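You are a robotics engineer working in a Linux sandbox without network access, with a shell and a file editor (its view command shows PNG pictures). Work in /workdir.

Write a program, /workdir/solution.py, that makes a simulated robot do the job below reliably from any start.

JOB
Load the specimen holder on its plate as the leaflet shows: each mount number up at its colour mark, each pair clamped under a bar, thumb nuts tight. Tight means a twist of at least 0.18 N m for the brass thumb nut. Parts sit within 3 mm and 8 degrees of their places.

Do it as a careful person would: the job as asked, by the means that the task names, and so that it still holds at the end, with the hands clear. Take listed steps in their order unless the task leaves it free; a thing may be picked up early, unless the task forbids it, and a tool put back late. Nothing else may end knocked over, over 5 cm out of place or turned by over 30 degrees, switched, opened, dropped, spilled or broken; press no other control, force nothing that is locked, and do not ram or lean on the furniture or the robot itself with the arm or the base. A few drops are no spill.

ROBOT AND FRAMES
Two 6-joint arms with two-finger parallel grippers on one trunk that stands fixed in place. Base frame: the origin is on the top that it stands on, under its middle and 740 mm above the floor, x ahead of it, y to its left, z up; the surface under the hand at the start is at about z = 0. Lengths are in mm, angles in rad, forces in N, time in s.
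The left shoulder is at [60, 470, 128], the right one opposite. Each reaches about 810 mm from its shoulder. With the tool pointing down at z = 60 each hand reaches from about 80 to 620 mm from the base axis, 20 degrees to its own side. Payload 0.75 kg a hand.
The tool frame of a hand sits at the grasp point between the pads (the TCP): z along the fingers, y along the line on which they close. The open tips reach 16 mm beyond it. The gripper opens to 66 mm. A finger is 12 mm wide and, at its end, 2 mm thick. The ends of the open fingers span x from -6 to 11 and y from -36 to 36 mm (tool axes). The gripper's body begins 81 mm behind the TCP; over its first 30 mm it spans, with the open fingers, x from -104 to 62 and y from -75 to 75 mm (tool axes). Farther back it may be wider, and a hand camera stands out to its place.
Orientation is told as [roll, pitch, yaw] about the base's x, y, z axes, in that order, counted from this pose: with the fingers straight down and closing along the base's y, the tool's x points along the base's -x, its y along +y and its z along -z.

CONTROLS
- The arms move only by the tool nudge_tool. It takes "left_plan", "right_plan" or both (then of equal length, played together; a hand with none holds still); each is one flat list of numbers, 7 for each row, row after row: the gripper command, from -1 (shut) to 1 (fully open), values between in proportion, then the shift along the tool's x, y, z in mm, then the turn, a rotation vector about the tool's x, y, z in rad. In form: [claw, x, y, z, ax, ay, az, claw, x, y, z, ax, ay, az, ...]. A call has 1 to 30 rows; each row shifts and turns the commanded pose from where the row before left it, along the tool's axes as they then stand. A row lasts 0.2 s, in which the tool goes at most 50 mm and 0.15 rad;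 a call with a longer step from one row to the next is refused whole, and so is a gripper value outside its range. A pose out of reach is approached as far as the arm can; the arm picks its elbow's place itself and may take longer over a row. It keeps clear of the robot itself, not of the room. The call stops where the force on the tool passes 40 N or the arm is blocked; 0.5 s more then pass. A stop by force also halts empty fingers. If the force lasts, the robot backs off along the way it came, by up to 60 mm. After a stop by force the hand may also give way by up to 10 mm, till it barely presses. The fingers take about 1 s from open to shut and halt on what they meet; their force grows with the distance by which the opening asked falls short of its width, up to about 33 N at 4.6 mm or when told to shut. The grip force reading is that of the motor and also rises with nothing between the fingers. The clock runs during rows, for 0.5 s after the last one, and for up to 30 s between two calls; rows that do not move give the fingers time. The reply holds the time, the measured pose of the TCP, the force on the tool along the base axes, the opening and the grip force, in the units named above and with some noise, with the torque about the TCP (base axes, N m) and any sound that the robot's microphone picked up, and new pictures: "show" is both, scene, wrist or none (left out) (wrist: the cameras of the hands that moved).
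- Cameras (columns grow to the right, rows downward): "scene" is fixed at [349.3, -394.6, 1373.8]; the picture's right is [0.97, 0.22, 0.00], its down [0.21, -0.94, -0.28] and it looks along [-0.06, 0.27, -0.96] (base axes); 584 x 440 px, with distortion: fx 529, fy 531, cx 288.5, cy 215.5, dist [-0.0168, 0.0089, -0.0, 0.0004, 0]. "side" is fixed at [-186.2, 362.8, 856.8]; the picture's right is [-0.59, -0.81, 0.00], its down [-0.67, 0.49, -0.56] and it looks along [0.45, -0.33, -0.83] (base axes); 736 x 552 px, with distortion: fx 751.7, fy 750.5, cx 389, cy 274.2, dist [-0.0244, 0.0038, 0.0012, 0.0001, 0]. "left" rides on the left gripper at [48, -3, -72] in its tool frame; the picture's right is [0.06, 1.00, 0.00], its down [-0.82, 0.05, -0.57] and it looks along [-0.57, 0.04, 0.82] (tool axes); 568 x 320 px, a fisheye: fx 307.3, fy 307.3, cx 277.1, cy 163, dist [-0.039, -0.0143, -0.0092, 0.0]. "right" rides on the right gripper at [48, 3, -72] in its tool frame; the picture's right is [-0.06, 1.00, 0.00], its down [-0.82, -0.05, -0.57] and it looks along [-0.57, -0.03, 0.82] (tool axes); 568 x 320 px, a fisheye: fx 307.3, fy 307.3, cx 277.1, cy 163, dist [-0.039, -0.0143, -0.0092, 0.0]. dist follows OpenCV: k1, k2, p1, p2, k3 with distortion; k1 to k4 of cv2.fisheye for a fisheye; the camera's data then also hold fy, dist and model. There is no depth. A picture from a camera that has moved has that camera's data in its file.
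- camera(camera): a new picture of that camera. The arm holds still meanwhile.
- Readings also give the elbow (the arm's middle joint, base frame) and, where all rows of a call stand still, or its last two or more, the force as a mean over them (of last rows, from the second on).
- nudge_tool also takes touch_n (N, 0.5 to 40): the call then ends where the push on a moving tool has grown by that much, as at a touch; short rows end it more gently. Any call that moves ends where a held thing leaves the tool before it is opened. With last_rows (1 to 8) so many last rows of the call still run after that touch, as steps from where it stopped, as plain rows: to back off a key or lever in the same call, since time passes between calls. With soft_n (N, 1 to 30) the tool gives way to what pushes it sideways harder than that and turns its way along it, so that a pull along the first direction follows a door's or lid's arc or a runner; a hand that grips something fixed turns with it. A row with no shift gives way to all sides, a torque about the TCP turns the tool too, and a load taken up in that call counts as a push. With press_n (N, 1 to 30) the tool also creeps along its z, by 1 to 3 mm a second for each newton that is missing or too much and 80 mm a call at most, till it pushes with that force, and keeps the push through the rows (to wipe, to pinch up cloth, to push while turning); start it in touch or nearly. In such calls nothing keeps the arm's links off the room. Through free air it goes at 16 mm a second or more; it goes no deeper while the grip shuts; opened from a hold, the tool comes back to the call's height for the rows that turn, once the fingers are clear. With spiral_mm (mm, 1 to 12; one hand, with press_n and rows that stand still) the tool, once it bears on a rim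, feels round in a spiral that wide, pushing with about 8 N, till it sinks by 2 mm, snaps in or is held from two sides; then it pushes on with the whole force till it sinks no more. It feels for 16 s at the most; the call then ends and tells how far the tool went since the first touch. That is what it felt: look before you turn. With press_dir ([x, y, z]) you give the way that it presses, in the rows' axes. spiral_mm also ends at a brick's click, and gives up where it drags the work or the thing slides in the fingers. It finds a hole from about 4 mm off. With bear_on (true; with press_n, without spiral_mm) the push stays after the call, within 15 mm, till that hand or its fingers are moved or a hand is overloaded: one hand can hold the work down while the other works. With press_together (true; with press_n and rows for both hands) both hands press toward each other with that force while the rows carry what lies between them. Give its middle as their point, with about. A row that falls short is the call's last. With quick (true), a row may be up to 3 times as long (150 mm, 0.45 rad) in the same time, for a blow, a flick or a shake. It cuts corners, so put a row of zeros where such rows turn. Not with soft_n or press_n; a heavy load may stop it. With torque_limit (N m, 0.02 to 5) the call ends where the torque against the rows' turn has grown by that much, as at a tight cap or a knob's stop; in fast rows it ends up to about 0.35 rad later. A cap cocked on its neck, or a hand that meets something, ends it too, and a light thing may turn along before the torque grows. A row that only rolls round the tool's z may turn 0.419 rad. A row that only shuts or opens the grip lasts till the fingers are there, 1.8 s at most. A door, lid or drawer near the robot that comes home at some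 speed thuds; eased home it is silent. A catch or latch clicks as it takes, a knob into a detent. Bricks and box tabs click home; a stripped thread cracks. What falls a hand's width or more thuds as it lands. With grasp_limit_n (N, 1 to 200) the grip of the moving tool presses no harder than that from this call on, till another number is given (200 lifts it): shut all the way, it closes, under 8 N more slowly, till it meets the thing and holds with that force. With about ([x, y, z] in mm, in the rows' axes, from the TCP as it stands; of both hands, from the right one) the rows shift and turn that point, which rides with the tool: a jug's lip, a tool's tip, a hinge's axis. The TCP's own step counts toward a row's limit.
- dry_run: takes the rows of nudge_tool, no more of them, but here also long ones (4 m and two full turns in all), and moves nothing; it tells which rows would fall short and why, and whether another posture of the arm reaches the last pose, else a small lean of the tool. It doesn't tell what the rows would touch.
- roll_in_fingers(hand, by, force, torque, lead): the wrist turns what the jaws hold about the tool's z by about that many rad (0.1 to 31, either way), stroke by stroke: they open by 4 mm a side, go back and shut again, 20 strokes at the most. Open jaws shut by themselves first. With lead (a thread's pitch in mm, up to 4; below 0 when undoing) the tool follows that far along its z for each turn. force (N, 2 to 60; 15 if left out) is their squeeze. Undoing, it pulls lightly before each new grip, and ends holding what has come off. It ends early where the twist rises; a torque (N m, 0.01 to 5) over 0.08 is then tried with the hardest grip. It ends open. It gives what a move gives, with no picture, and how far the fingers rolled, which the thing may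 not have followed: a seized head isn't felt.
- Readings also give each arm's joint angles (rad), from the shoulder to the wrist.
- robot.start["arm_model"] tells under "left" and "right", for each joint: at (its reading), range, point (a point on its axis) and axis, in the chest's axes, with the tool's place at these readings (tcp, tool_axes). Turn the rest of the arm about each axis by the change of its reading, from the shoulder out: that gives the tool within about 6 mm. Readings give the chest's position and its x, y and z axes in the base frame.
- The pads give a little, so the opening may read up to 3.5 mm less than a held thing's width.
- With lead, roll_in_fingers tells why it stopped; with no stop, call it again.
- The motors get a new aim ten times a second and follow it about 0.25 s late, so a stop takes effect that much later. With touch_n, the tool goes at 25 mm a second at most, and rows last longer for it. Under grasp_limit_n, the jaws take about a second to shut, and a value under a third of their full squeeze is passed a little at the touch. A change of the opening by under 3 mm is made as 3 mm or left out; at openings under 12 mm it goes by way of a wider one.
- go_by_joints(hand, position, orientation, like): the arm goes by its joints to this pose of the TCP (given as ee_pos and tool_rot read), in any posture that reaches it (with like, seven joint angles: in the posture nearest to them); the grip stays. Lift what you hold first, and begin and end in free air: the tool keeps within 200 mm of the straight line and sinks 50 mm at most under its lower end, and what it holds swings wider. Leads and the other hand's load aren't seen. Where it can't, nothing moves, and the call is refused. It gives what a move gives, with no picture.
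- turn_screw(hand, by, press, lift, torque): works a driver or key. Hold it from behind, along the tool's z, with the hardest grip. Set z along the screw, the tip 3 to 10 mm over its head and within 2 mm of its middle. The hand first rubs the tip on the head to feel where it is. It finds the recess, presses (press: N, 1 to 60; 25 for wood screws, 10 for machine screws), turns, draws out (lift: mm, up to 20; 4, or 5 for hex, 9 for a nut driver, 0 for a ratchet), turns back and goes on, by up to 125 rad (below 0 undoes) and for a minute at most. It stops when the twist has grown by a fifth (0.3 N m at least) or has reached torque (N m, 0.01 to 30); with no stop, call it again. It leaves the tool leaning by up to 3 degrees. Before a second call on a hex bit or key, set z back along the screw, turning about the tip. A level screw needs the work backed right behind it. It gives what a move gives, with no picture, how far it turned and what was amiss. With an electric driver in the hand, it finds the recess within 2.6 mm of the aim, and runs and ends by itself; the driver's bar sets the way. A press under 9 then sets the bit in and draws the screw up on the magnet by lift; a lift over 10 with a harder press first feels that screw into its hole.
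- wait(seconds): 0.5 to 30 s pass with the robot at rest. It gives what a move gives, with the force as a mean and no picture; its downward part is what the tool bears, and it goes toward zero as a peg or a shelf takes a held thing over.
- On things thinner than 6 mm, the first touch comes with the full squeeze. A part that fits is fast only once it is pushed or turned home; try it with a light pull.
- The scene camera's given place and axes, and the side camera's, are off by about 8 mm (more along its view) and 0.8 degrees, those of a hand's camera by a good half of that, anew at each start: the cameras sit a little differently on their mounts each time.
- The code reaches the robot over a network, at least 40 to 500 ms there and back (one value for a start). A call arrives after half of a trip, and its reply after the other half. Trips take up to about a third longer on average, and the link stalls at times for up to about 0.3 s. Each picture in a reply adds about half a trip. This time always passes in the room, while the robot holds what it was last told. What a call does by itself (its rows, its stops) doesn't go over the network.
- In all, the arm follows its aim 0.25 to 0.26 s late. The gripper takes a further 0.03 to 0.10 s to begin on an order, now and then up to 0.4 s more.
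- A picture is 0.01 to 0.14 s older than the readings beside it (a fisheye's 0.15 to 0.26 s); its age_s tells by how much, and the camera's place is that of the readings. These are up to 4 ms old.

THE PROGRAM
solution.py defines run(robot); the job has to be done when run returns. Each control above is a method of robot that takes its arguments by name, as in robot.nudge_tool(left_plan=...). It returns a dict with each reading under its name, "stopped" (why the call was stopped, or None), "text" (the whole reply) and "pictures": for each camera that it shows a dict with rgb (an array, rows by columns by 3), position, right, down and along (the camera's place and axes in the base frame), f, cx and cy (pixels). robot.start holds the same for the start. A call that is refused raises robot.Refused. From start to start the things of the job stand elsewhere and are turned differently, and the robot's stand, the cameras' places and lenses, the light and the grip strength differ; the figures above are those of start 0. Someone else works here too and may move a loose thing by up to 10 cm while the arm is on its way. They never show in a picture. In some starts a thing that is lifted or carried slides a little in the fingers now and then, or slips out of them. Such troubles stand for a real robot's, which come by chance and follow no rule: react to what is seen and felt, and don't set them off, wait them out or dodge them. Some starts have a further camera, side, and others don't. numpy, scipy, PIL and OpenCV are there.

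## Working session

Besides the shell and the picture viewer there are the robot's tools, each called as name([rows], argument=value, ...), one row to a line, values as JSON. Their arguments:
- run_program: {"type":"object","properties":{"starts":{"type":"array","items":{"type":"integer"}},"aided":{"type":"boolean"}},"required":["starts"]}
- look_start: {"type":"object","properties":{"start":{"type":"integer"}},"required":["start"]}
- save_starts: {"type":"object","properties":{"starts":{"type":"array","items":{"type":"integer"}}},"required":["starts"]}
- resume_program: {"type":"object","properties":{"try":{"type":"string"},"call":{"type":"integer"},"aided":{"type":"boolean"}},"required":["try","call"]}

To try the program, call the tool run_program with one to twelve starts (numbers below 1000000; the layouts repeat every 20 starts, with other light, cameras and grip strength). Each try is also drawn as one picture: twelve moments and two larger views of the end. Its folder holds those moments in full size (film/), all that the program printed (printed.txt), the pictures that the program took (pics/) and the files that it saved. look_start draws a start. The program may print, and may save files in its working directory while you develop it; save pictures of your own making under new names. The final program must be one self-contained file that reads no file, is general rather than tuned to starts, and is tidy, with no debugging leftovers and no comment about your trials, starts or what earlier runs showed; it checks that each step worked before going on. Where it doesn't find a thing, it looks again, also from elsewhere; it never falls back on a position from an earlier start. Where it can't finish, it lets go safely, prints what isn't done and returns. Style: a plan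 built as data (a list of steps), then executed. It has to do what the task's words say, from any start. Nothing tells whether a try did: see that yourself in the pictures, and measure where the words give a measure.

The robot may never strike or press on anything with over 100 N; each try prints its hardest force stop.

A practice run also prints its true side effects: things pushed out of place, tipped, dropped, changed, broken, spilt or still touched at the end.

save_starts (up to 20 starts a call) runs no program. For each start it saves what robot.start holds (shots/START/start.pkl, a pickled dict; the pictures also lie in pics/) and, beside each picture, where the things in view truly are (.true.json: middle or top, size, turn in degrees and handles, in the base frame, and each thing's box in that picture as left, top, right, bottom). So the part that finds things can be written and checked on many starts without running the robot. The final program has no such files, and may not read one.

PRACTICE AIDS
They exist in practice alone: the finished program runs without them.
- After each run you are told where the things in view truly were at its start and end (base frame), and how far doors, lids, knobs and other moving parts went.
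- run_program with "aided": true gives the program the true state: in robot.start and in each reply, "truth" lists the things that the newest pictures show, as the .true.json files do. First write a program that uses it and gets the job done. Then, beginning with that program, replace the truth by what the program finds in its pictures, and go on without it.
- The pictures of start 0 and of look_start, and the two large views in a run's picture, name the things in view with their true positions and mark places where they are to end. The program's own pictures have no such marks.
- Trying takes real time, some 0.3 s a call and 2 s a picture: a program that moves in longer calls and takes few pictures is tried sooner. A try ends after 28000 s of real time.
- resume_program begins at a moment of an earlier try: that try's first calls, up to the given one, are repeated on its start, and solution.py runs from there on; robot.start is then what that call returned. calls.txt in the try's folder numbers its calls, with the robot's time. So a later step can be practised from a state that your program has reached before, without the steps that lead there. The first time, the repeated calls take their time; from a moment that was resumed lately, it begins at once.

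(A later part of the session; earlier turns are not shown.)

```bash
cd /workdir && cat src/b_view.py && cat src/c_arm.py
```

```text
# ---------------------------------------------------------------- pictures

class View:
    """A picture, its lens and the pose T of its camera."""

    def __init__(self, picture, T):
        self.rgb, self.T = picture['rgb'], T
        self.f = np.array([picture['f'], picture.get('fy', picture['f'])])
        self.c = np.array([picture['cx'], picture['cy']])
        self.k = np.array(picture.get('dist', np.zeros(5)))
        self.fisheye = picture.get('model') == 'fisheye'
        self.light = cv2.GaussianBlur((self.rgb.astype(np.float32) / 255) ** 2.2, (0, 0), 0.7)
        self.clear = np.zeros(self.rgb.shape[:2], np.uint8)
        self.clear[4:-4, 4:-4] = 1
        if self.fisheye:
            self.clear &= cv2.circle(np.zeros_like(self.clear), self.c.astype(int), int(self.f[0]), 1, -1)

    @property
    def eye(self):
        return self.T[:3, 3]

    def pixels(self, P):
        x, y, z = np.moveaxis((P - self.eye) @ self.T[:3, :3], -1, 0)
        k = self.k
        if self.fisheye:
            r = np.hypot(x, y) + 1e-9
            t = np.minimum(np.arctan2(r, z), 1.25)
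            s = t * np.polyval([k[3], k[2], k[1], k[0], 1], t * t) / r
            u = x * s, y * s
        else:
            x, y = (np.clip(a / np.maximum(z, 1), -1.5, 1.5) for a in (x, y))
            r2 = x * x + y * y
            s = np.polyval([k[4], k[1], k[0], 1], r2)
            u = (x * s + 2 * k[2] * x * y + k[3] * (r2 + 2 * x * x),
                 y * s + 2 * k[3] * x * y + k[2] * (r2 + 2 * y * y))
        return np.stack(u, -1) * self.f + self.c

    def ray(self, pixel):
        u = (np.asarray(pixel, float) - self.c) / self.f
        r = t = np.linalg.norm(u) + 1e-9
        for _ in range(8):
            t = min(1.25, r / np.polyval(np.r_[self.k[3::-1] if self.fisheye else self.k[1::-1], 1], t * t))
        return self.T[:3, :3] @ unit(np.r_[u / r * (np.tan(t) if self.fisheye else t), 1])

    def onto(self, pixel, z):
        d = self.ray(pixel)
        return self.eye + d * (z - self.eye[2]) / min(d[2], -0.05)

    def cover(self, outline):
        """Marks what lies behind a polygon in space as hidden."""
        P = np.vstack([np.linspace(a, b, 20) for a, b in zip(outline, np.roll(outline, -1, 0))])
        polygon = [np.round(self.pixels(P)).astype(np.int32)]
        cv2.fillPoly(self.clear, polygon, 0)
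        cv2.polylines(self.clear, polygon, True, 0, 5)

    def shows(self, P):
        u = np.clip(np.round(self.pixels(P)).astype(int), 0, np.array(self.clear.shape[::-1]) - 1)
        return self.clear[u[..., 1], u[..., 0]] > 0

    def sample(self, pixels):
        return cv2.remap(self.light, pixels.astype(np.float32), None, cv2.INTER_LINEAR,
                         borderMode=cv2.BORDER_REPLICATE)

    def across(self, E):
        """Pixels of edge samples and the directions across them."""
        u = self.pixels(E[:, :3])
        t = unit(self.pixels(E[:, :3] + 0.05 * E[:, 3:]) - u)
        return u, np.c_[-t[:, 1], t[:, 0]]

    def offsets(self, E, reach):
        """For each edge sample: pixels across it per mm, how far off the picture's edge is, and if there is one."""
        u, n = self.across(E)
        s = np.arange(-reach - 1, reach + 1.01, 0.5)
        profile = self.sample(u[:, None] + s[:, None] * n[:, None])
        gain = 116 * (profile.mean(1, keepdims=True) + 0.01) ** -0.545
        slope = np.linalg.norm((profile[:, 2:] - profile[:, :-2]) * gain, axis=2)
        before, here, after, s = slope[:, :-2], slope[:, 1:-1], slope[:, 2:], s[2:-2]
        merit = here * (here >= np.maximum(before, after)) * np.exp(-0.5 * (s / (0.8 * reach)) ** 2)
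        best = np.arange(len(E)), merit.argmax(1)
        bend = before[best] - 2 * here[best] + after[best] - 1e-9
        d = s[best[1]] + 0.5 * np.clip(0.5 * (before[best] - after[best]) / bend, -1, 1)
        g = np.stack([((self.pixels(E[:, :3] + 0.05 * e) - u) * n).sum(1) / 0.05 for e in np.eye(3)], 1)
        return g, d, (merit[best] > 0) & (here[best] > 5)

    @cached_property
    def edge_maps(self):
        """How much each pixel looks like an edge, for eight directions, with a blank border."""
        image = 16 * np.sqrt(cv2.GaussianBlur(self.rgb.astype(np.float32), (0, 0), 0.7) + 10)
        gx, gy = cv2.Sobel(image, cv2.CV_32F, 1, 0) / 8, cv2.Sobel(image, cv2.CV_32F, 0, 1) / 8
        xx, xy, yy = (gx * gx).sum(2), (gx * gy).sum(2), (gy * gy).sum(2)
        turns = [(float(np.cos(k * np.pi / 8)), float(np.sin(k * np.pi / 8))) for k in range(8)]
        slopes = [np.sqrt(np.maximum(xx * c * c + 2 * xy * c * s + yy * s * s, 0)) for c, s in turns]
        maps = []
        for k in range(8):
            m = cv2.dilate(np.clip((slopes[k] - 1.5 * slopes[k - 4]) / 12, 0, 1), np.ones((3, 3)))
            maps.append(np.pad((cv2.GaussianBlur(m, (0, 0), 1.5) - 0.2) * self.clear, BORDER))
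        return np.array(maps)

    def slide(self, E, span):
        """The best shift of the edges in the picture, up to span pixels, after its score."""
        u, n = self.across(E)
        k = np.round(np.arctan2(n[:, 1], n[:, 0]) / (np.pi / 8)).astype(int) % 8
        windows = np.lib.stride_tricks.sliding_window_view(self.edge_maps, (2 * span + 1,) * 2, axis=(1, 2))
        u = np.round(u).astype(int) + BORDER - span
        inside = np.all((u >= 0) & (u < windows.shape[2:0:-1]), axis=1)
        scores = windows[k[inside], u[inside, 1], u[inside, 0]].sum(0)
        row, column = np.unravel_index(scores.argmax(), scores.shape)
        return scores[row, column], np.array([column, row]) - span


BORDER = 90


@dataclass
class Match:
    """How well a model's edges lie on the picture's."""
    hits: int = 0
    share: float = 0.0  # of the samples in view
    quality: float = 0.0  # the same, but near misses count in part and the worst direction counts extra
    information: np.ndarray = None


def fit(view, E, mover, expected, trust, reaches):
    """Adjusts the pose of mover (the view itself, or what the edges E belong to) till E lies on the picture's edges."""
    if len(E) < 8:
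        return Match()
    start = mover.T
    for reach in reaches:
        now = E if mover is view else moved(mover.T @ inv(start), E)
        g, d, found = view.offsets(now, reach)
        J = np.c_[g, np.cross(now[:, :3] - mover.T[:3, 3], g)] * (-1 if mover is view else 1)
        x = np.zeros(6)
        for _ in range(4):
            w = found / (1 + ((d - J @ x) / (0.25 * reach)) ** 2)
            H = J.T @ (J * w[:, None])
            x = np.linalg.solve(H + trust, J.T @ (w * d) + trust @ gap(expected, mover.T))
        mover.T = nudged(mover.T, x)
    misses = np.abs(d - J @ x) / np.maximum(1, 0.6 * np.linalg.norm(g, axis=1))
    hits, close = found & (misses < 1), found / (1 + misses ** 4)
    facing = (view.across(now)[1] @ np.array([polar(1, a)[:2] for a in np.arange(8) * np.pi / 8]).T) ** 8
    worst = np.min((close @ facing + 1) / (facing.sum(0) + 2))
    return Match(int(hits.sum()), hits.mean(), 0.7 * close.mean() + 0.3 * worst, H)


def edges_in(view, things, others=(), shown=True):
    """The edges of things that neither they nor the others hide from the view."""
    parts = []
    for thing in things:
        E = thing.edges_from(view.eye)
        E = E[view.shows(E[:, :3])] if shown else E
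        for other in {*things, *others} - {thing}:
            E = E[~other.hides(E[:, :3], view.eye, -0.3)]
        parts.append(E)
    return np.vstack(parts)


def search_camera(view, things, steps, span):
    """Takes the best of the given changes of the camera's pose, each with the best change of its aim."""
    start, E, tried = view.T, edges_in(view, things, shown=False), []
    for step in steps:
        view.T = step(start)
        score, (du, dv) = view.slide(E, span)
        tried.append((score, view.T @ pose(R=rot([dv / view.f[1], -du / view.f[0], 0]))))
    view.T = max(tried, key=lambda t: t[0])[1]


def locate_camera(view, things, others, trust, reaches=(6, 5, 4)):
    expected = view.T
    fit(view, edges_in(view, things, others), view, expected, trust, reaches)
    return fit(view, edges_in(view, things, others), view, expected, trust, (3, 2, 2))


# ---------------------------------------------------------------- arms

class Trouble(Exception):
    """Something did not go as meant."""


OPEN, TIP = 66.0, 15.0
FIRM = 200  # no limit on the squeeze
GRAIN = np.repeat([0.1, 0.01 * DEG], 3)  # the smallest steps that a row holds


def on_finger(side, opening, points):
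    """Tool coordinates of points whose y counts outward from a finger's pad."""
    return (np.array(points, float) + Y * opening / 2) * (1, side, 1)


def finger_edges(opening):
    ends = [(8.35, 2, 15), (13.6, 14.2, -12), (8.35, 0.1, 15), (-1.7, 0, 15), (-1.7, 0, 15), (-15.9, 3.95, -25)]
    pairs = np.vstack([on_finger(side, opening, ends) for side in (-1, 1)]).reshape(-1, 2, 3)
    return np.vstack([line(a, b, 1.5) for a, b in pairs])


def finger_outline(side, opening):
    """What a finger and its knuckle hide from the hand's camera."""
    return on_finger(side, opening, [(8.35, 0, 15), (8.35, 2, 15), (14.5, 16.2, -16.5), (25, 9, -41), (25, 90, -41),
                                     (-30, 90, -75), (-34, 6, -75), (-1.7, 0, 15)])


@cache
def hand_points(opening):
    """Points on the outside of the fingers, the knuckles, the camera and the gripper's body."""
    finger = [(x, y, TIP + 1 - s) for s in (0, 4, 8, 12, 17, 23, 30, 40)
              for x in np.linspace(-3 - 0.36 * s, 9 + 0.2 * s, 3) for y in (0, 2.5 + 0.45 * s)]
    knuckle = list(itertools.product((-20, 2, 25), (10, 26, 42), (-32, -55)))
    camera = list(itertools.product((30, 70), (-22, 22), (-60,)))
    body = list(itertools.product(np.linspace(-104, 62, 7), np.linspace(-75, 75, 5), (-81, -130)))
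    return np.vstack([on_finger(side, opening, finger + knuckle) for side in (-1, 1)] + [camera, body])


def given_pose(picture):
    return from_axes(picture['position'], [picture['right'], picture['down'], picture['along']])


def lever(point, pivot):
    """How a pose at point changes when it is shifted and turned about the pivot."""
    J = np.eye(6)
    J[:3, 3:] = np.cross(np.eye(3), point - pivot).T
    return J


class Linkage:
    """An arm's six joints in the base frame."""

    def __init__(self, start, side):
        model = start['arm_model'][side]
        live = [i for i, axis in enumerate(model['axis']) if np.any(axis)]
        chest = np.array(start[side + '_ee_pos']) - model['tcp']
        self.at, self.range = np.array(model['at'])[live], np.array(model['range'])[live]
        self.points, self.axes = np.array(model['point'])[live] + chest, unit(np.array(model['axis'])[live])
        self.tool = from_axes(chest + model['tcp'], model['tool_axes'])
        self.roll_sense = np.sign(self.axes[5] @ self.tool[:3, 2])
        self.length = np.linalg.norm(np.diff(self.points[[1, 2, 4]], axis=0), axis=1).sum()

    def forward(self, q):
        """The tool's pose, its Jacobian and the joints' places."""
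        T, points, axes = np.eye(4), [], []
        for point, axis, turn in zip(self.points, self.axes, q - self.at):
            points.append(apply(T, point))
            axes.append(T[:3, :3] @ axis)
            R = rot(axis * turn)
            T = T @ pose(point - R @ point, R)
        T, points = T @ self.tool, np.array(points)
        return T, np.c_[np.cross(axes, T[:3, 3] - points), axes].T, points

    def inverse(self, T, q):
        """The joint angles for a tool pose, found from q on, or None."""
        weight = np.array([1, 1, 1, 200, 200, 200])
        for _ in range(30):
            here, J, _ = self.forward(q)
            miss, J = gap(T, here) * weight, J * weight[:, None]
            if np.abs(miss).max() < 0.01:
                return q
            step = np.linalg.solve(J.T @ J + np.eye(6), J.T @ miss)
            q = q + step * min(1, 0.5 / (np.abs(step).max() + 1e-9))
        return None


class Arm:
    """An arm that is moved by true poses in the work's frame and learns its own errors from its camera."""

    def __init__(self, robot, side):
        self.robot, self.side, self.links = robot, side, Linkage(robot.start, side)
        self.q = self.links.at.copy()
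        self.aim = self.q.copy()
        self.opening, self.reply = robot.start[side + '_finger_gap'], robot.start
        self.grip, self.squeeze = OPEN, FIRM
        self.offsets, self.base = np.zeros(6), np.eye(4)
        self.mount = self.given_mount = inv(self.links.tool) @ given_pose(robot.start['pictures'][side])
        self.rough_base, self.sightings, self.finger_sightings = self.base, [], []

    # -- where things are

    def tool_at(self, q):
        return self.base @ self.links.forward(q + self.offsets)[0]

    @property
    def tool(self):
        return self.tool_at(self.q)

    def stretch(self, T):
        """The share of the arm's length that a tool pose takes."""
        links = self.links
        wrist = apply(inv(self.base) @ T @ inv(links.tool), links.points[4])
        return np.linalg.norm(wrist - links.points[1]) / links.length

    def joints_for(self, T, stretch=0.98):
        """Joint readings that put the tool at T with room to spare, or None."""
        links = self.links
        q = links.inverse(inv(self.base) @ T, links.at) if self.stretch(T) < stretch else None
        if q is None:
            return None
        q = wrap(q - self.offsets)
        return q if np.all((q > links.range[:, 0] + 0.06) & (q < links.range[:, 1] - 0.06)) else None

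    # -- calibration

    def picture(self):
        """A new view from the hand's camera, placed by the joints' readings."""
        picture = self.robot.camera(camera=self.side)['pictures'][self.side]
        self.q = self.links.inverse(given_pose(picture) @ inv(self.given_mount), self.q)
        view = View(picture, self.tool @ self.mount)
        for side in (-1, 1):
            view.cover(apply(self.tool, finger_outline(side, self.opening)))
        return view

    def sight_fingers(self):
        """Finds how the camera sits on the hand from the edges of the empty fingers."""
        view = View(self.robot.camera(camera=self.side)['pictures'][self.side], self.mount)
        E = finger_edges(self.opening)
        if not self.finger_sightings:
            tried = []
            for z in range(-24, 25, 4):
                view.T = shifted(self.given_mount, Z * z)
                score, shift = view.slide(E, 45)
                tips = Z * TIP
                moved_tips = view.eye + view.ray(view.pixels(tips) + shift) * np.linalg.norm(tips - view.eye)
                tried.append((score, shifted(view.T, tips - moved_tips)))
            view.T = max(tried, key=lambda t: t[0])[1]
        match = fit(view, E, view, self.given_mount, spread(6, 0.5), (8, 6, 4, 3, 2, 2))
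        if match.share > 0.5:
            self.finger_sightings.append((view.T, softened(match.information, 0.25, 0.3)))
            self.calibrate()
        return match.share > 0.5

    def learn(self, view, match):
        self.sightings.append((self.q, view.T, softened(match.information, 0.4, 0.1)))
        self.calibrate()
        view.T = self.tool @ self.mount

    def calibrate(self):
        """Fits the joints' offsets, the base's place and the camera's mount to all that the camera has seen."""
        blocks = np.split(np.eye(18), 3)
        for _ in range(3):
            terms = [(blocks[0], -self.offsets, np.diag(1 / np.square(np.array([2, 1.5, 1.5, 3, 3, 3]) * DEG))),
                     (blocks[1], gap(self.rough_base, self.base), spread(np.array([20, 20, 5]), np.array([0.5, 0.5, 2]))),
                     (blocks[2], gap(self.given_mount, self.mount), spread(6, 0.5))]
            terms += [(blocks[2], gap(T, self.mount), L) for T, L in self.finger_sightings]
            for q, T, L in self.sightings:
                tool, J, _ = self.links.forward(q + self.offsets)
                tool = self.base @ tool
                camera = tool @ self.mount
                J = np.c_[lever(camera[:3, 3], tool[:3, 3]) @ np.kron(np.eye(2), self.base[:3, :3]) @ J,
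                          lever(camera[:3, 3], self.base[:3, 3]), np.kron(np.eye(2), tool[:3, :3])]
                terms.append((J, gap(T, camera), L))
            x, weights = np.zeros(18), np.ones(len(terms))
            for _ in range(3):
                x = np.linalg.solve(sum(w * J.T @ L @ J for w, (J, r, L) in zip(weights, terms)),
                                    sum(w * J.T @ L @ r for w, (J, r, L) in zip(weights, terms)))
                weights[3:] = [1 / (1 + (r - J @ x) @ L @ (r - J @ x) / 30) for J, r, L in terms[3:]]
            self.offsets = self.offsets + x[:6]
            self.base, self.mount = nudged(self.base, x[6:12]), nudged(self.mount, x[12:])

    # -- moving

    def read(self, reply):
        self.reply, self.opening = reply, reply[self.side + '_finger_gap']
        roll, pitch, yaw = reply[self.side + '_tool_rot']
        T = pose(reply[self.side + '_ee_pos'], rot(Z * yaw) @ rot(Y * pitch) @ rot(X * roll) @ DOWN)
        angles = np.delete(reply[self.side + '_joint angles'], 2)
        q = self.links.inverse(T, angles)
        self.q = angles if q is None else q

    def send(self, steps):
        """Plays steps: shifts and turns in the tool's axes."""
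        for i in range(0, len(steps), 30):
            plan = [float(v) for step in steps[i:i + 30] for v in (2 * self.grip / OPEN - 1, *step)]
            reply = self.robot.nudge_tool(**{self.side + '_plan': plan}, grasp_limit_n=self.squeeze)
            self.read(reply)
            if reply['stopped'] or 'out of reach' in reply['text']:
                self.aim = self.q.copy()
                raise Trouble(f'the {self.side} arm was stopped ({reply["stopped"] or "out of reach"})')

    def path(self, goals, pace, start=None):
        """Joint readings, one set a row, along straight lines from the start (or from here) through the goals."""
        marks = [self.q if start is None else self.joints_for(start, 0.993)] + [self.joints_for(T, 0.993) for T in goals]
        if any(q is None for q in marks):
            raise Trouble(f'the {self.side} arm does not reach')
        joints = []
        for q, end in zip(marks, marks[1:]):
            begin = self.tool_at(q)
            way = gap(self.tool_at(end), begin)
            turn = max(np.linalg.norm(way[3:]), abs(end[5] - q[5]) - abs(end[0] - q[0]))
            n = int(1.5 * max(np.linalg.norm(way[:3]) / pace, turn / 0.11)) + 1
            for t in np.arange(1, n + 1) / n:
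                t = t * t * (3 - 2 * t)
                between = q + t * (end - q)
                T = inv(self.base) @ pose(begin[:3, 3] + t * way[:3], self.tool_at(between)[:3, :3])
                straight = self.links.inverse(T, between + self.offsets)
                joints.append(between if straight is None else straight - self.offsets)
        return joints

    def play(self, q):
        """How far friction lets each joint rest from its aim; the shoulder's grows with the reach."""
        points = self.links.forward(q)[2]
        return np.array([2.4, 0.03 * np.linalg.norm((points[4] - points[1])[:2]), 6.5, 2.5, 3, 3]) * 1e-3

    def steer(self, aims):
        """Sends the joints' aims through these values, a row each."""
        aimed, steps = self.links.forward(self.aim)[0], []
        for aim in aims:
            goal = self.links.forward(aim)[0]
            way = gap(goal, aimed)
            for left in range(int(max(np.linalg.norm(way[:3]) / 49, np.linalg.norm(way[3:]) / 0.148)) + 1, 0, -1):
                step = gap(inv(aimed) @ goal, np.eye(4)) / left
                steps.append(np.round(step / GRAIN) * GRAIN)
                aimed = aimed @ nudged(np.eye(4), steps[-1])
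        self.aim = aims[-1]
        self.send(steps)

    def drive(self, joints, trust):
        """Sends the joints through these readings, and leads each of them by its play.

        In free air, where the joints come to rest shows where they are aimed; trust weighs that.
        """
        here, lead, aims = self.q, np.zeros(6), []
        for q in joints:
            play = self.play(q)
            here, lead = q, np.clip(lead + 5 * (q - here), -play, play)
            aims.append(here + lead)
        self.steer(aims + aims[-1:])
        self.aim = self.aim + trust * (self.q - here)

    def move(self, *goals, pace=35.0, trust=None):
        far = np.linalg.norm(goals[-1][:3, 3] - self.tool[:3, 3])
        self.drive(self.path(goals, pace), min(0.5 + far / 200, 1) if trust is None else trust)

    def settle(self, goal, within):
        """Corrects the tool's pose a few times, till it is that near the goal."""
        for _ in range(4):
            miss = gap(goal, self.tool)
            if np.linalg.norm(miss[:3] * (1, 1, 0.6)) < within and np.linalg.norm(miss[3:]) < 1.2 * DEG:
                break
            self.move(goal)

    def wiggle(self, radius):
        """Lets the wrist take the tool round in a spiral of that radius, and back to its middle."""
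        turns = [polar(radius / 210 * min(1, k / 6), k * np.pi / 4)[:2] for k in range(1, 16)]
        self.steer([self.aim + np.r_[0, 0, 0, turn, 0] for turn in turns] + [self.aim] * 2)

    @property
    def wrist(self):
        """How far the hand is rolled about its own z."""
        return self.links.roll_sense * self.q[5]

    def roll(self, to, pace=0.41):
        """Rolls the hand about its own z, after a row in which the fingers take up their grip."""
        turn = to - self.links.roll_sense * self.aim[5]
        n = int(abs(turn) / pace) + 1
        self.aim = self.aim + np.r_[np.zeros(5), self.links.roll_sense * turn]
        self.send([np.zeros(6)] + [np.r_[np.zeros(5), turn / n]] * n + [np.zeros(6)])

        self.grip = opening
        self.send([np.zeros(6)] * 2)


def softened(information, shift, turn):
    """The information that is left when a pose is also uncertain by that much (mm, degrees)."""
    floor = spread(shift, turn)
    return floor - floor @ np.linalg.solve(information + floor, floor)
```

```bash
cd /workdir && cat src/d_parts.py && cat src/e_station.py
```

```text
# ---------------------------------------------------------------- finding the parts

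# Tests on a colour's logarithms against the board's wood: red over green, blue over green, and brightness.
TINTS = {
    'red': lambda r, b, l: (r > 0.5) & (b > -0.7),
    'green': lambda r, b, l: (r < -0.35) & (b < np.minimum(0.4, -0.3 - r)),
    'black': lambda r, b, l: (abs(r + 0.25) < 0.2) & (b > 0.2) & (b < 0.9) & (l < 0.1) | (l < -2.1) & (abs(r) < 0.45),
    'brass': lambda r, b, l: (b < -0.52) & (r > -0.4) & (r < 0.8) & (l > -3.6) | (l > 0.2) & (b < 0.5),
    'steel': lambda r, b, l: (abs(r + 0.3) < 0.25) & (b > 0.25) & (b < 0.9) & (l > -1.2),
}
STOCK = {('disc', 'steel'): 1, ('bar', 'black'): 3, ('mount', 'red'): 2, ('mount', 'green'): 2,
         ('mount', 'black'): 2, ('nut', 'brass'): 3}
WOOD = np.array([(x, y, BOARD_TOP) for x in range(-112, 116, 8) for y in range(-392, 393, 8)])
LEAFLET = Thing('leaflet', Shape([box(40, 213, -20, 330, (40, 0))]), pose((127, 0, 0), rot(Y * 36 * DEG)))


def in_sight(view, P, things, margin):
    shown = view.shows(P)
    for thing in things:
        shown[shown] = ~thing.hides(P[shown], view.eye, margin)
    return shown


def wood_colour(view, things):
    """The logarithm of the board's colour in this view, or None if it shows too little of it."""
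    P = WOOD[(np.abs(WOOD[:, :2]).max(1) > PLATE_HALF + 12) & (np.linalg.norm(WOOD - view.eye, axis=1) < 350)]
    P = P[in_sight(view, P, [BOARD], -0.3) & in_sight(view, P, things, 3)]
    return np.median(np.log(view.sample(view.pixels(P[None]))[0] + 0.003), axis=0) if len(P) > 30 else None


def shades(view, P):
    """The colours at points, in the terms of TINTS."""
    red, green, blue = np.moveaxis(np.log(view.sample(view.pixels(P)) + 0.003) - view.wood, -1, 0)
    return np.array([red - green, blue - green, (red + green + blue) / 3])


def tinted(view, P, colour):
    """Which of the points (an array of rows of them) show that colour."""
    return TINTS[colour](*shades(view, P))


def inside(view, thing, others):
    """A row of points that show a thing, from just inside its edges."""
    return (thing.p + 0.78 * (edges_in(view, [thing], others)[:, :3] - thing.p))[None]


def has_colour(view, thing, others):
    """Whether a thing shows its colour and, if it is the disc, its marks where they belong."""
    if thing.kind == 'disc':
        patch = np.array(list(itertools.product((-3, 0, 3), (-7, 0, 7), (DISC_TOP,))))
        shares = []
        for colour in ('red', 'green'):
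            P = apply(thing.T @ flat(polar(60, MARKS[colour]), MARKS[colour]), patch)
            P = P[in_sight(view, P, others, 1) & in_sight(view, P, [thing], -0.3)]
            if len(P) > 3:
                shares.append(tinted(view, P[None], colour).mean())
        return bool(shares) and np.mean(shares) > 0.5
    P = inside(view, thing, others)
    return P.size > 0 and tinted(view, P, thing.colour).mean() > 0.45


def stands_out(view, thing, others):
    """Whether a thing's colour ends at its outline."""
    E = edges_in(view, [thing], others)
    rays = E[:, :3] - view.eye
    aside = 4 * unit(np.cross(rays, E[:, 3:]))
    P = view.eye + 1.5 * np.vstack([rays + aside, rays - aside])
    P = P[in_sight(view, P, [thing, *others], 2)]
    if len(P) == 0:
        return True
    own = np.median(shades(view, inside(view, thing, others))[:, 0], axis=1)
    return np.all(np.abs(shades(view, P[None])[:, 0].T - own) < (0.22, 0.35, 0.9), axis=1).mean() < 0.3


def exposure(view, thing, others):
    """The share of a thing's outline that the view shows."""
    return len(edges_in(view, [thing], others)) / len(thing.edges_from(view.eye))


def align(view, thing, others, trust, expected=None):
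    """Moves a thing to where the view shows it and tells how well it fits there."""
    expected = thing.T if expected is None else expected
    fit(view, edges_in(view, [thing], others), thing, expected, trust, (5, 4, 3))
    return fit(view, edges_in(view, [thing], others), thing, expected, trust, (3, 2, 2))


def slid(view, thing, pixels):
    """The thing's pose after a move at its own height by which its picture moves so far."""
    return shifted(thing.T, view.onto(view.pixels(thing.p) + pixels, thing.p[2]) - thing.p)


def top_under(P, supports):
    return np.max([s.top_under(P) for s in supports], axis=0)


def float_height(thing, supports):
    """How far a thing is above what would carry it."""
    P = thing.points
    return np.min(P[:, 2] - top_under(P, supports))


def lies_flat(thing):
    return abs(thing.T[2, 2]) > np.cos(9 * DEG)


def levelled(T):
    """The pose turned the short way till its z is plumb."""
    up = Z * np.sign(T[2, 2])
    return pose(T[:3, 3], rot(unit(np.cross(T[:3, 2], up)) * np.arccos(min(1, abs(T[2, 2])))) @ T[:3, :3])


LEVELS = 0, BOARD_TOP, RACK_TOP, PLATE_TOP, PLATE_TOP + DISC_TOP
FLAT, TILTED = spread(np.array([6, 6, 0.25]), np.array([0.05, 0.05, 10])), spread(np.array([6, 6, 0.7]), 10)


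def rested(view, thing, supports, others):
    """A loose thing fitted to the view so that it rests on something, with the score of that fit."""
    thing = thing.at(thing.T)
    if not lies_flat(thing):
        align(view, thing, others, spread(np.array([6, 6, 3]), 10))
    is_flat = lies_flat(thing)
    thing.T = levelled(thing.T) if is_flat else thing.T
    foot, pixel, fits = thing.p[2] - thing.points[:, 2].min(), view.pixels(thing.p), [thing]
    for level in LEVELS:
        there = thing.at(pose(view.onto(pixel, level + foot), thing.T[:3, :3]))
        if is_flat:
            on_rack = level == RACK_TOP and thing.kind in ('disc', 'bar')
            rests = on_rack or abs(top_under(there.p[None], supports)[0] - level) < 2
        else:
            rests = -3 < float_height(there, supports) < (1 if level == 0 else 6)
        if rests:
            there.score = align(view, there, others, FLAT if is_flat else TILTED).quality - 0.1 * (not is_flat)
            fits.append(there)
    return max(fits, key=lambda f: f.score)


def is_real(view, thing, others, leniency=0.0):
    """Whether a fitted thing is more than a chance likeness."""
    return (thing.score + leniency > (0.66 if thing.colour == 'black' else 0.54)
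            and has_colour(view, thing, others) and stands_out(view, thing, others)
            and min(other.distance(thing.points).min() for other in [LEAFLET, *others]) > -3)


def postures(kind):
    """The ways in which a part may lie, roughly: the usual ones, then the others."""
    def turned(step, tilts, axis=Y, period=360):
        return [rot(Z * a * DEG) @ rot(axis * t * DEG) for t in tilts for a in range(0, period, step)]
    return {'disc': [turned(6, [0])],
            'bar': [turned(10, [0], period=180), turned(10, [90], X, 180) + turned(15, [22])],
            'mount': [[np.eye(3)], turned(30, [30, 60, 90])],
            'nut': [[np.eye(3)], turned(30, [30, 60, 90, 120, 150]) + [rot(Y * np.pi)]]}[kind]


def recognise(view, kind, colour, pixel, supports, others):
    """The part of that sort which the view shows near the pixel, or None."""
    found = []
    for rank, turns in enumerate(postures(kind)):
        tried = []
        for R in turns:
            thing = Thing(kind, SHAPES[kind], pose(view.onto(pixel, 25), R), colour)
            height = RACK_TOP if kind == 'disc' else 25 - float_height(thing, supports)
            thing.T = pose(view.onto(pixel, height), R)
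            span = int(4 + 0.55 * thing.shape.radius * view.f[0] / np.linalg.norm(thing.p - view.eye))
            E = edges_in(view, [thing])
            if len(E) > 25:
                score, shift = view.slide(E, min(span, 44))
                tried.append((score / len(E) ** 0.5, thing.at(slid(view, thing, shift))))
        for _, thing in sorted(tried, key=lambda t: -t[0])[:3 + 5 * rank]:
            thing = rested(view, thing, supports, others)
            if exposure(view, thing, others) > (0.7 if lies_flat(thing) else 0.85) and is_real(view, thing, others):
                found.append(thing)
        if any(thing.score > 0.75 for thing in found):
            break
    return max(found, key=lambda thing: thing.score, default=None)


def blobs(view, kind, colour, hiding):
    """Pixels at the middles of patches of that colour and about the size of that part, on the board and round it."""
    size = {'disc': 100, 'bar': 22}.get(kind, 26)
    x, y = np.meshgrid(np.arange(-260, 230, 2.0), np.arange(-250, 251, 2.0) + np.clip(view.eye[1], -280, 280))
    P = np.dstack([x, y, np.full_like(x, 22)])
    near = np.hypot(x - view.eye[0], y - view.eye[1]) < 1.2 * (view.eye[2] - 22)
    near[near] = view.shows(P[near])
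    near &= tinted(view, P, colour)
    near[near] = in_sight(view, P[near], hiding, 2)
    density, around = (cv2.GaussianBlur(near.astype(np.float32), (0, 0), size / k) for k in (7, 3))
    density -= 0.6 * around
    peaks = (density > 0.25) & (density >= cv2.dilate(density, np.ones((int(size / 2) | 1,) * 2)))
    spots = []
    for p in P[peaks][np.argsort(-density[peaks])]:
        if all(np.linalg.norm(p - other) > size / 2 for other in spots):
            spots.append(p)
    return [view.pixels(p) for p in spots[:10]]


# ---------------------------------------------------------------- the station

SIDES = {'left': 1, 'right': -1}
BENCH = Thing('bench', Shape([box(2000, 2000, -100, 0)]), np.eye(4))
UNSEEN = Thing('unseen', Shape([box(2000, 2000, -100, BOARD_TOP + 22)]
                               + [box(2000, 1000, -100, 62, (0, side * 1415)) for side in (-1, 1)]), np.eye(4))

# Looks over an arm's own half of the board, from which it also learns its errors:
# x, y toward its own side, height, yaw toward its own side, lean (mm, degrees).
LESSONS = [(-30, 60, 190, 0, 0), (-30, 60, 160, -85, 0), (-60, 60, 110, -40, -18), (-40, 55, 130, 60, 15),
           (0, 200, 150, 90, 0), (0, 300, 150, 90, 0), (0, 390, 150, 90, 0), (-30, 330, 120, -20, -12)]


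def gaze(p, height, yaw, lean=0.0, angle=24 * DEG):
    """The tool pose from which the hand's camera sees p, `height` beyond the grasp point, between the fingers."""
    return hand_pose(p, yaw, lean) @ pose(((72 + height) * np.tan(angle) - 48, 0, -height))


def find_board(picture):
    """Where the robot's base stands in the work's frame, by a fixed camera's picture, or None."""
    given = given_pose(picture)
    view = View(picture, shifted(given, -320 * X))
    wide = itertools.product((-60, 60), range(-240, 241, 120), range(-12, 13, 3))
    search_camera(view, [BOARD], [lambda T, s=s: flat((s[0], s[1], 0), s[2] * DEG) @ T for s in wide], 44)
    close = itertools.product((-30, 0, 30), (-1.5, 0, 1.5))
    search_camera(view, [BOARD], [lambda T, s=s: flat(Z * s[0], s[1] * DEG) @ T for s in close], 10)
    match = locate_camera(view, [BOARD], [], spread(60, 3))
    if match.hits < 200:
        return None
    board = given @ inv(view.T)
    return inv(flat(board[:3, 3] * (1, 1, 0), yaw_of(board)))


def search_hand_camera(view, things, wide):
    """Finds a hand camera's pose from far off."""
    rolled = lambda shift, roll: lambda T: shifted(T, shift) @ flat((0, 0, 0), roll * DEG)
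    places = (-25, 0, 25) if wide else (0,)
    search_camera(view, things, [rolled((x, y, z), roll) for x in places for y in places
                                 for z in (-16, 0, 16) for roll in range(-8, 9, 2)], 44)
    search_camera(view, things, [rolled((x, y, z), roll) for x in (-8, 0, 8) for y in (-8, 0, 8)
                                 for z in (-7, 0, 7) for roll in (-1.2, 0, 1.2)], 20)
    return locate_camera(view, things, [], spread(15, 5), (8, 6, 5, 4, 4))


class Station:
    """The arms, and what is known of the things on the bench."""

    def __init__(self, robot):
        self.robot, self.arms = robot, {side: Arm(robot, side) for side in SIDES}
        self.loose, self.placed, self.wood = [], [], {}
        self.held = self.hold = None  # the part in a hand and its pose in the tool's frame
        self.busy = set(SIDES)

    # -- getting about

    def obstacles(self):
        mast = Thing('mast', Shape([cylinder(65, 0, 1500)]), self.arms['left'].base)
        return [BENCH, BOARD, LEAFLET, mast] + self.placed + self.loose

    def room(self, P, without=None):
        """How near the points come to each obstacle."""
        return np.array([t.distance(P).min() for t in self.obstacles() if t is not without])

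    def travel(self, arm, goal):
        """Takes the hand up, across and down to the goal, no higher than the things on the way ask for."""
        if self.busy - {arm.side}:
            self.park(self.arms[(self.busy - {arm.side}).pop()])
        self.busy.add(arm.side)
        self.cross(arm, goal)

    def cross(self, arm, goal):
        start, P = arm.tool, hand_points(max(arm.grip, arm.opening))
        if self.held:
            P = np.vstack([P, apply(self.hold, self.held.shape.points)])
        for height in range(50, 300, 8):
            ends = [shifted(T, Z * max(0, height - T[2, 3])) for T in (start, goal)]
            swept = np.vstack([apply(arm.tool_at(q), P) for q in arm.path(ends[1:], 18, ends[0])])
            if min(self.room(swept).min(), UNSEEN.distance(swept).min()) > 9:
                break
        else:
            raise Trouble(f'the {arm.side} hand finds no free way')
        joints = arm.path(ends[:1], 14) + arm.path(ends[1:], 35, ends[0]) + arm.path([goal], 14, ends[1])
        arm.drive(joints, min(0.5 + np.linalg.norm(gap(goal, start)[:3]) / 200, 1))

    def park(self, arm):
        self.cross(arm, arm.base @ hand_pose((80, 270 * SIDES[arm.side], 220)))
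        self.busy.discard(arm.side)

    def visit(self, arm, T):
        """Takes the empty hand to a pose to look from, if it can be there."""
        P = apply(T, hand_points(OPEN))
        if arm.joints_for(T) is None or min(self.room(P).min(), UNSEEN.distance(P).min()) < 15:
            return False
        arm.grip = OPEN
        self.travel(arm, T)
        return True

    # -- looking

    def look(self, arm):
        """Takes a picture with a hand and brings all that it shows up to date."""
        view, others = arm.picture(), self.placed + self.loose
        if self.held:
            self.sight_held(arm, view)
            others = others + [self.held]
        if len(arm.sightings) < 3:
            match = search_hand_camera(view, [BOARD], wide=not arm.sightings)
        else:
            match = locate_camera(view, [BOARD], others, spread(2.5, 0.6), (7, 5, 4))
        predicted = arm.tool @ arm.mount
        log('  look', arm.side, match.hits, round(match.share, 2), gap(view.T, predicted)[:3], gap(view.T, predicted)[3:] / DEG)  #dev
        if match.share > 0.6 and match.hits > (40 if len(arm.sightings) >= 3 else 70):
            arm.learn(view, match)
        view.T = arm.tool @ arm.mount
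        if self.held:
            self.held.T = arm.tool @ self.hold
        wood = wood_colour(view, others)
        view.wood = self.wood[arm.side] = self.wood.get(arm.side) if wood is None else wood
        if len(arm.sightings) >= 3 and view.wood is not None:
            self.track(view)
            self.detect(view)
        return view

    def others(self, thing=None):
        return [t for t in self.placed + self.loose + [self.held] if t and t is not thing]

    def supports(self):
        return [BOARD] + self.placed

    def track(self, view):
        """Refits the loose parts that are well in view, and forgets those that are no longer there."""
        for thing in list(self.loose):
            others = self.others(thing)
            if np.linalg.norm(thing.p - view.eye) < 260 and exposure(view, thing, others) > 0.75:
                fitted = rested(view, thing, self.supports(), others)
                if is_real(view, fitted, others, 0.08):
                    thing.T, thing.score = fitted.T, fitted.score
                else:
                    log('   forget', thing.kind, thing.colour, thing.p, round(fitted.score, 2))  #dev
                    self.loose.remove(thing)

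    def detect(self, view):
        """Looks for parts of the sorts of which not all are surely known."""
        for sort, count in STOCK.items():
            if sum((t.kind, t.colour) == sort and (t.score > 0.7 or t not in self.loose) for t in self.others()) >= count:
                continue
            for pixel in blobs(view, *sort, [LEAFLET] + self.others()):
                if not any(t.hides(view.onto(pixel, 0)[None], view.eye, 0)[0] for t in self.others()):
                    thing = recognise(view, *sort, pixel, self.supports(), self.others())
                    if thing:
                        log('   found', *sort, thing.p, round(tilt_of(thing.T) / DEG), round(thing.score, 2))  #dev
                        self.loose.append(thing)
            known = [t for t in self.others() if (t.kind, t.colour) == sort]
            for thing in sorted(known, key=lambda t: (t in self.loose, -t.score))[count:]:
                self.loose.remove(thing)

    def sight_held(self, arm, view):
        """Measures how the held part sits between the fingers."""
        expected = arm.tool @ self.hold
        fits = []
        for slip in (0, 1):
            trust = spread(np.array([0.8, 0.5, 0.4 + 3 * slip]), np.array([1, 1.5 + 5 * slip, 1.5]), arm.tool[:3, :3])
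            thing = self.held.at(expected)
            if slip:
                thing.T = slid(view, thing, view.slide(edges_in(view, [thing]), 24)[1])
            thing.score = align(view, thing, [], trust, expected).quality - 0.06 * slip
            fits.append(thing)
        best = max(fits, key=lambda t: t.score)
        log('   loose', gap(inv(arm.tool) @ fits[1].T, self.hold)[:3], gap(inv(arm.tool) @ fits[1].T, self.hold)[3:] / DEG, true_gap(self.held.at(expected), arm.tool))  #dev
        log('   held', [round(t.score, 2) for t in fits], gap(inv(arm.tool) @ best.T, self.hold)[:3], gap(inv(arm.tool) @ best.T, self.hold)[3:] / DEG, 'at', (inv(arm.tool) @ best.T)[:3, 3])  #dev
        if best.score > 0.5:
            self.hold = inv(arm.tool) @ best.T
        self.held.T = arm.tool @ self.hold

    def get_bearings(self):
        """Finds the board, and lets each arm look over its half of it."""
        base = None
        for picture in (self.robot.start['pictures'].get(name) for name in ('scene', 'side')):
            base = find_board(picture) if base is None and picture else base
        if base is None:
            raise Trouble('the work board is not to be seen')
        for arm in self.arms.values():
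            arm.base = arm.rough_base = base
        for side, arm in self.arms.items():
            for x, y, height, yaw, lean in LESSONS:
                if self.visit(arm, gaze((x, y * SIDES[side], 20), height, yaw * SIDES[side] * DEG, lean * DEG)):
                    if len(arm.finger_sightings) < 2:
                        arm.sight_fingers()
                    self.look(arm)
            if len(arm.sightings) < 4 or not arm.finger_sightings:
                raise Trouble(f'the {side} hand cannot get its bearings')

    def find(self, sort):
        """The known loose parts of a sort; if there is none, the hands look for one."""
        known = lambda: [t for t in self.loose if (t.kind, t.colour) == sort]
        for side, x, y, yaw in [(s, 0, y, yaw) for yaw in (90, 0, -90) for s in ('right', 'left') for y in (390, 300, 200, 80)]:
            if known():
                return known()
            if self.visit(self.arms[side], gaze((x, y * SIDES[side], 20), 140, yaw * SIDES[side] * DEG)):
                self.look(self.arms[side])
        raise Trouble('none is to be seen')
```

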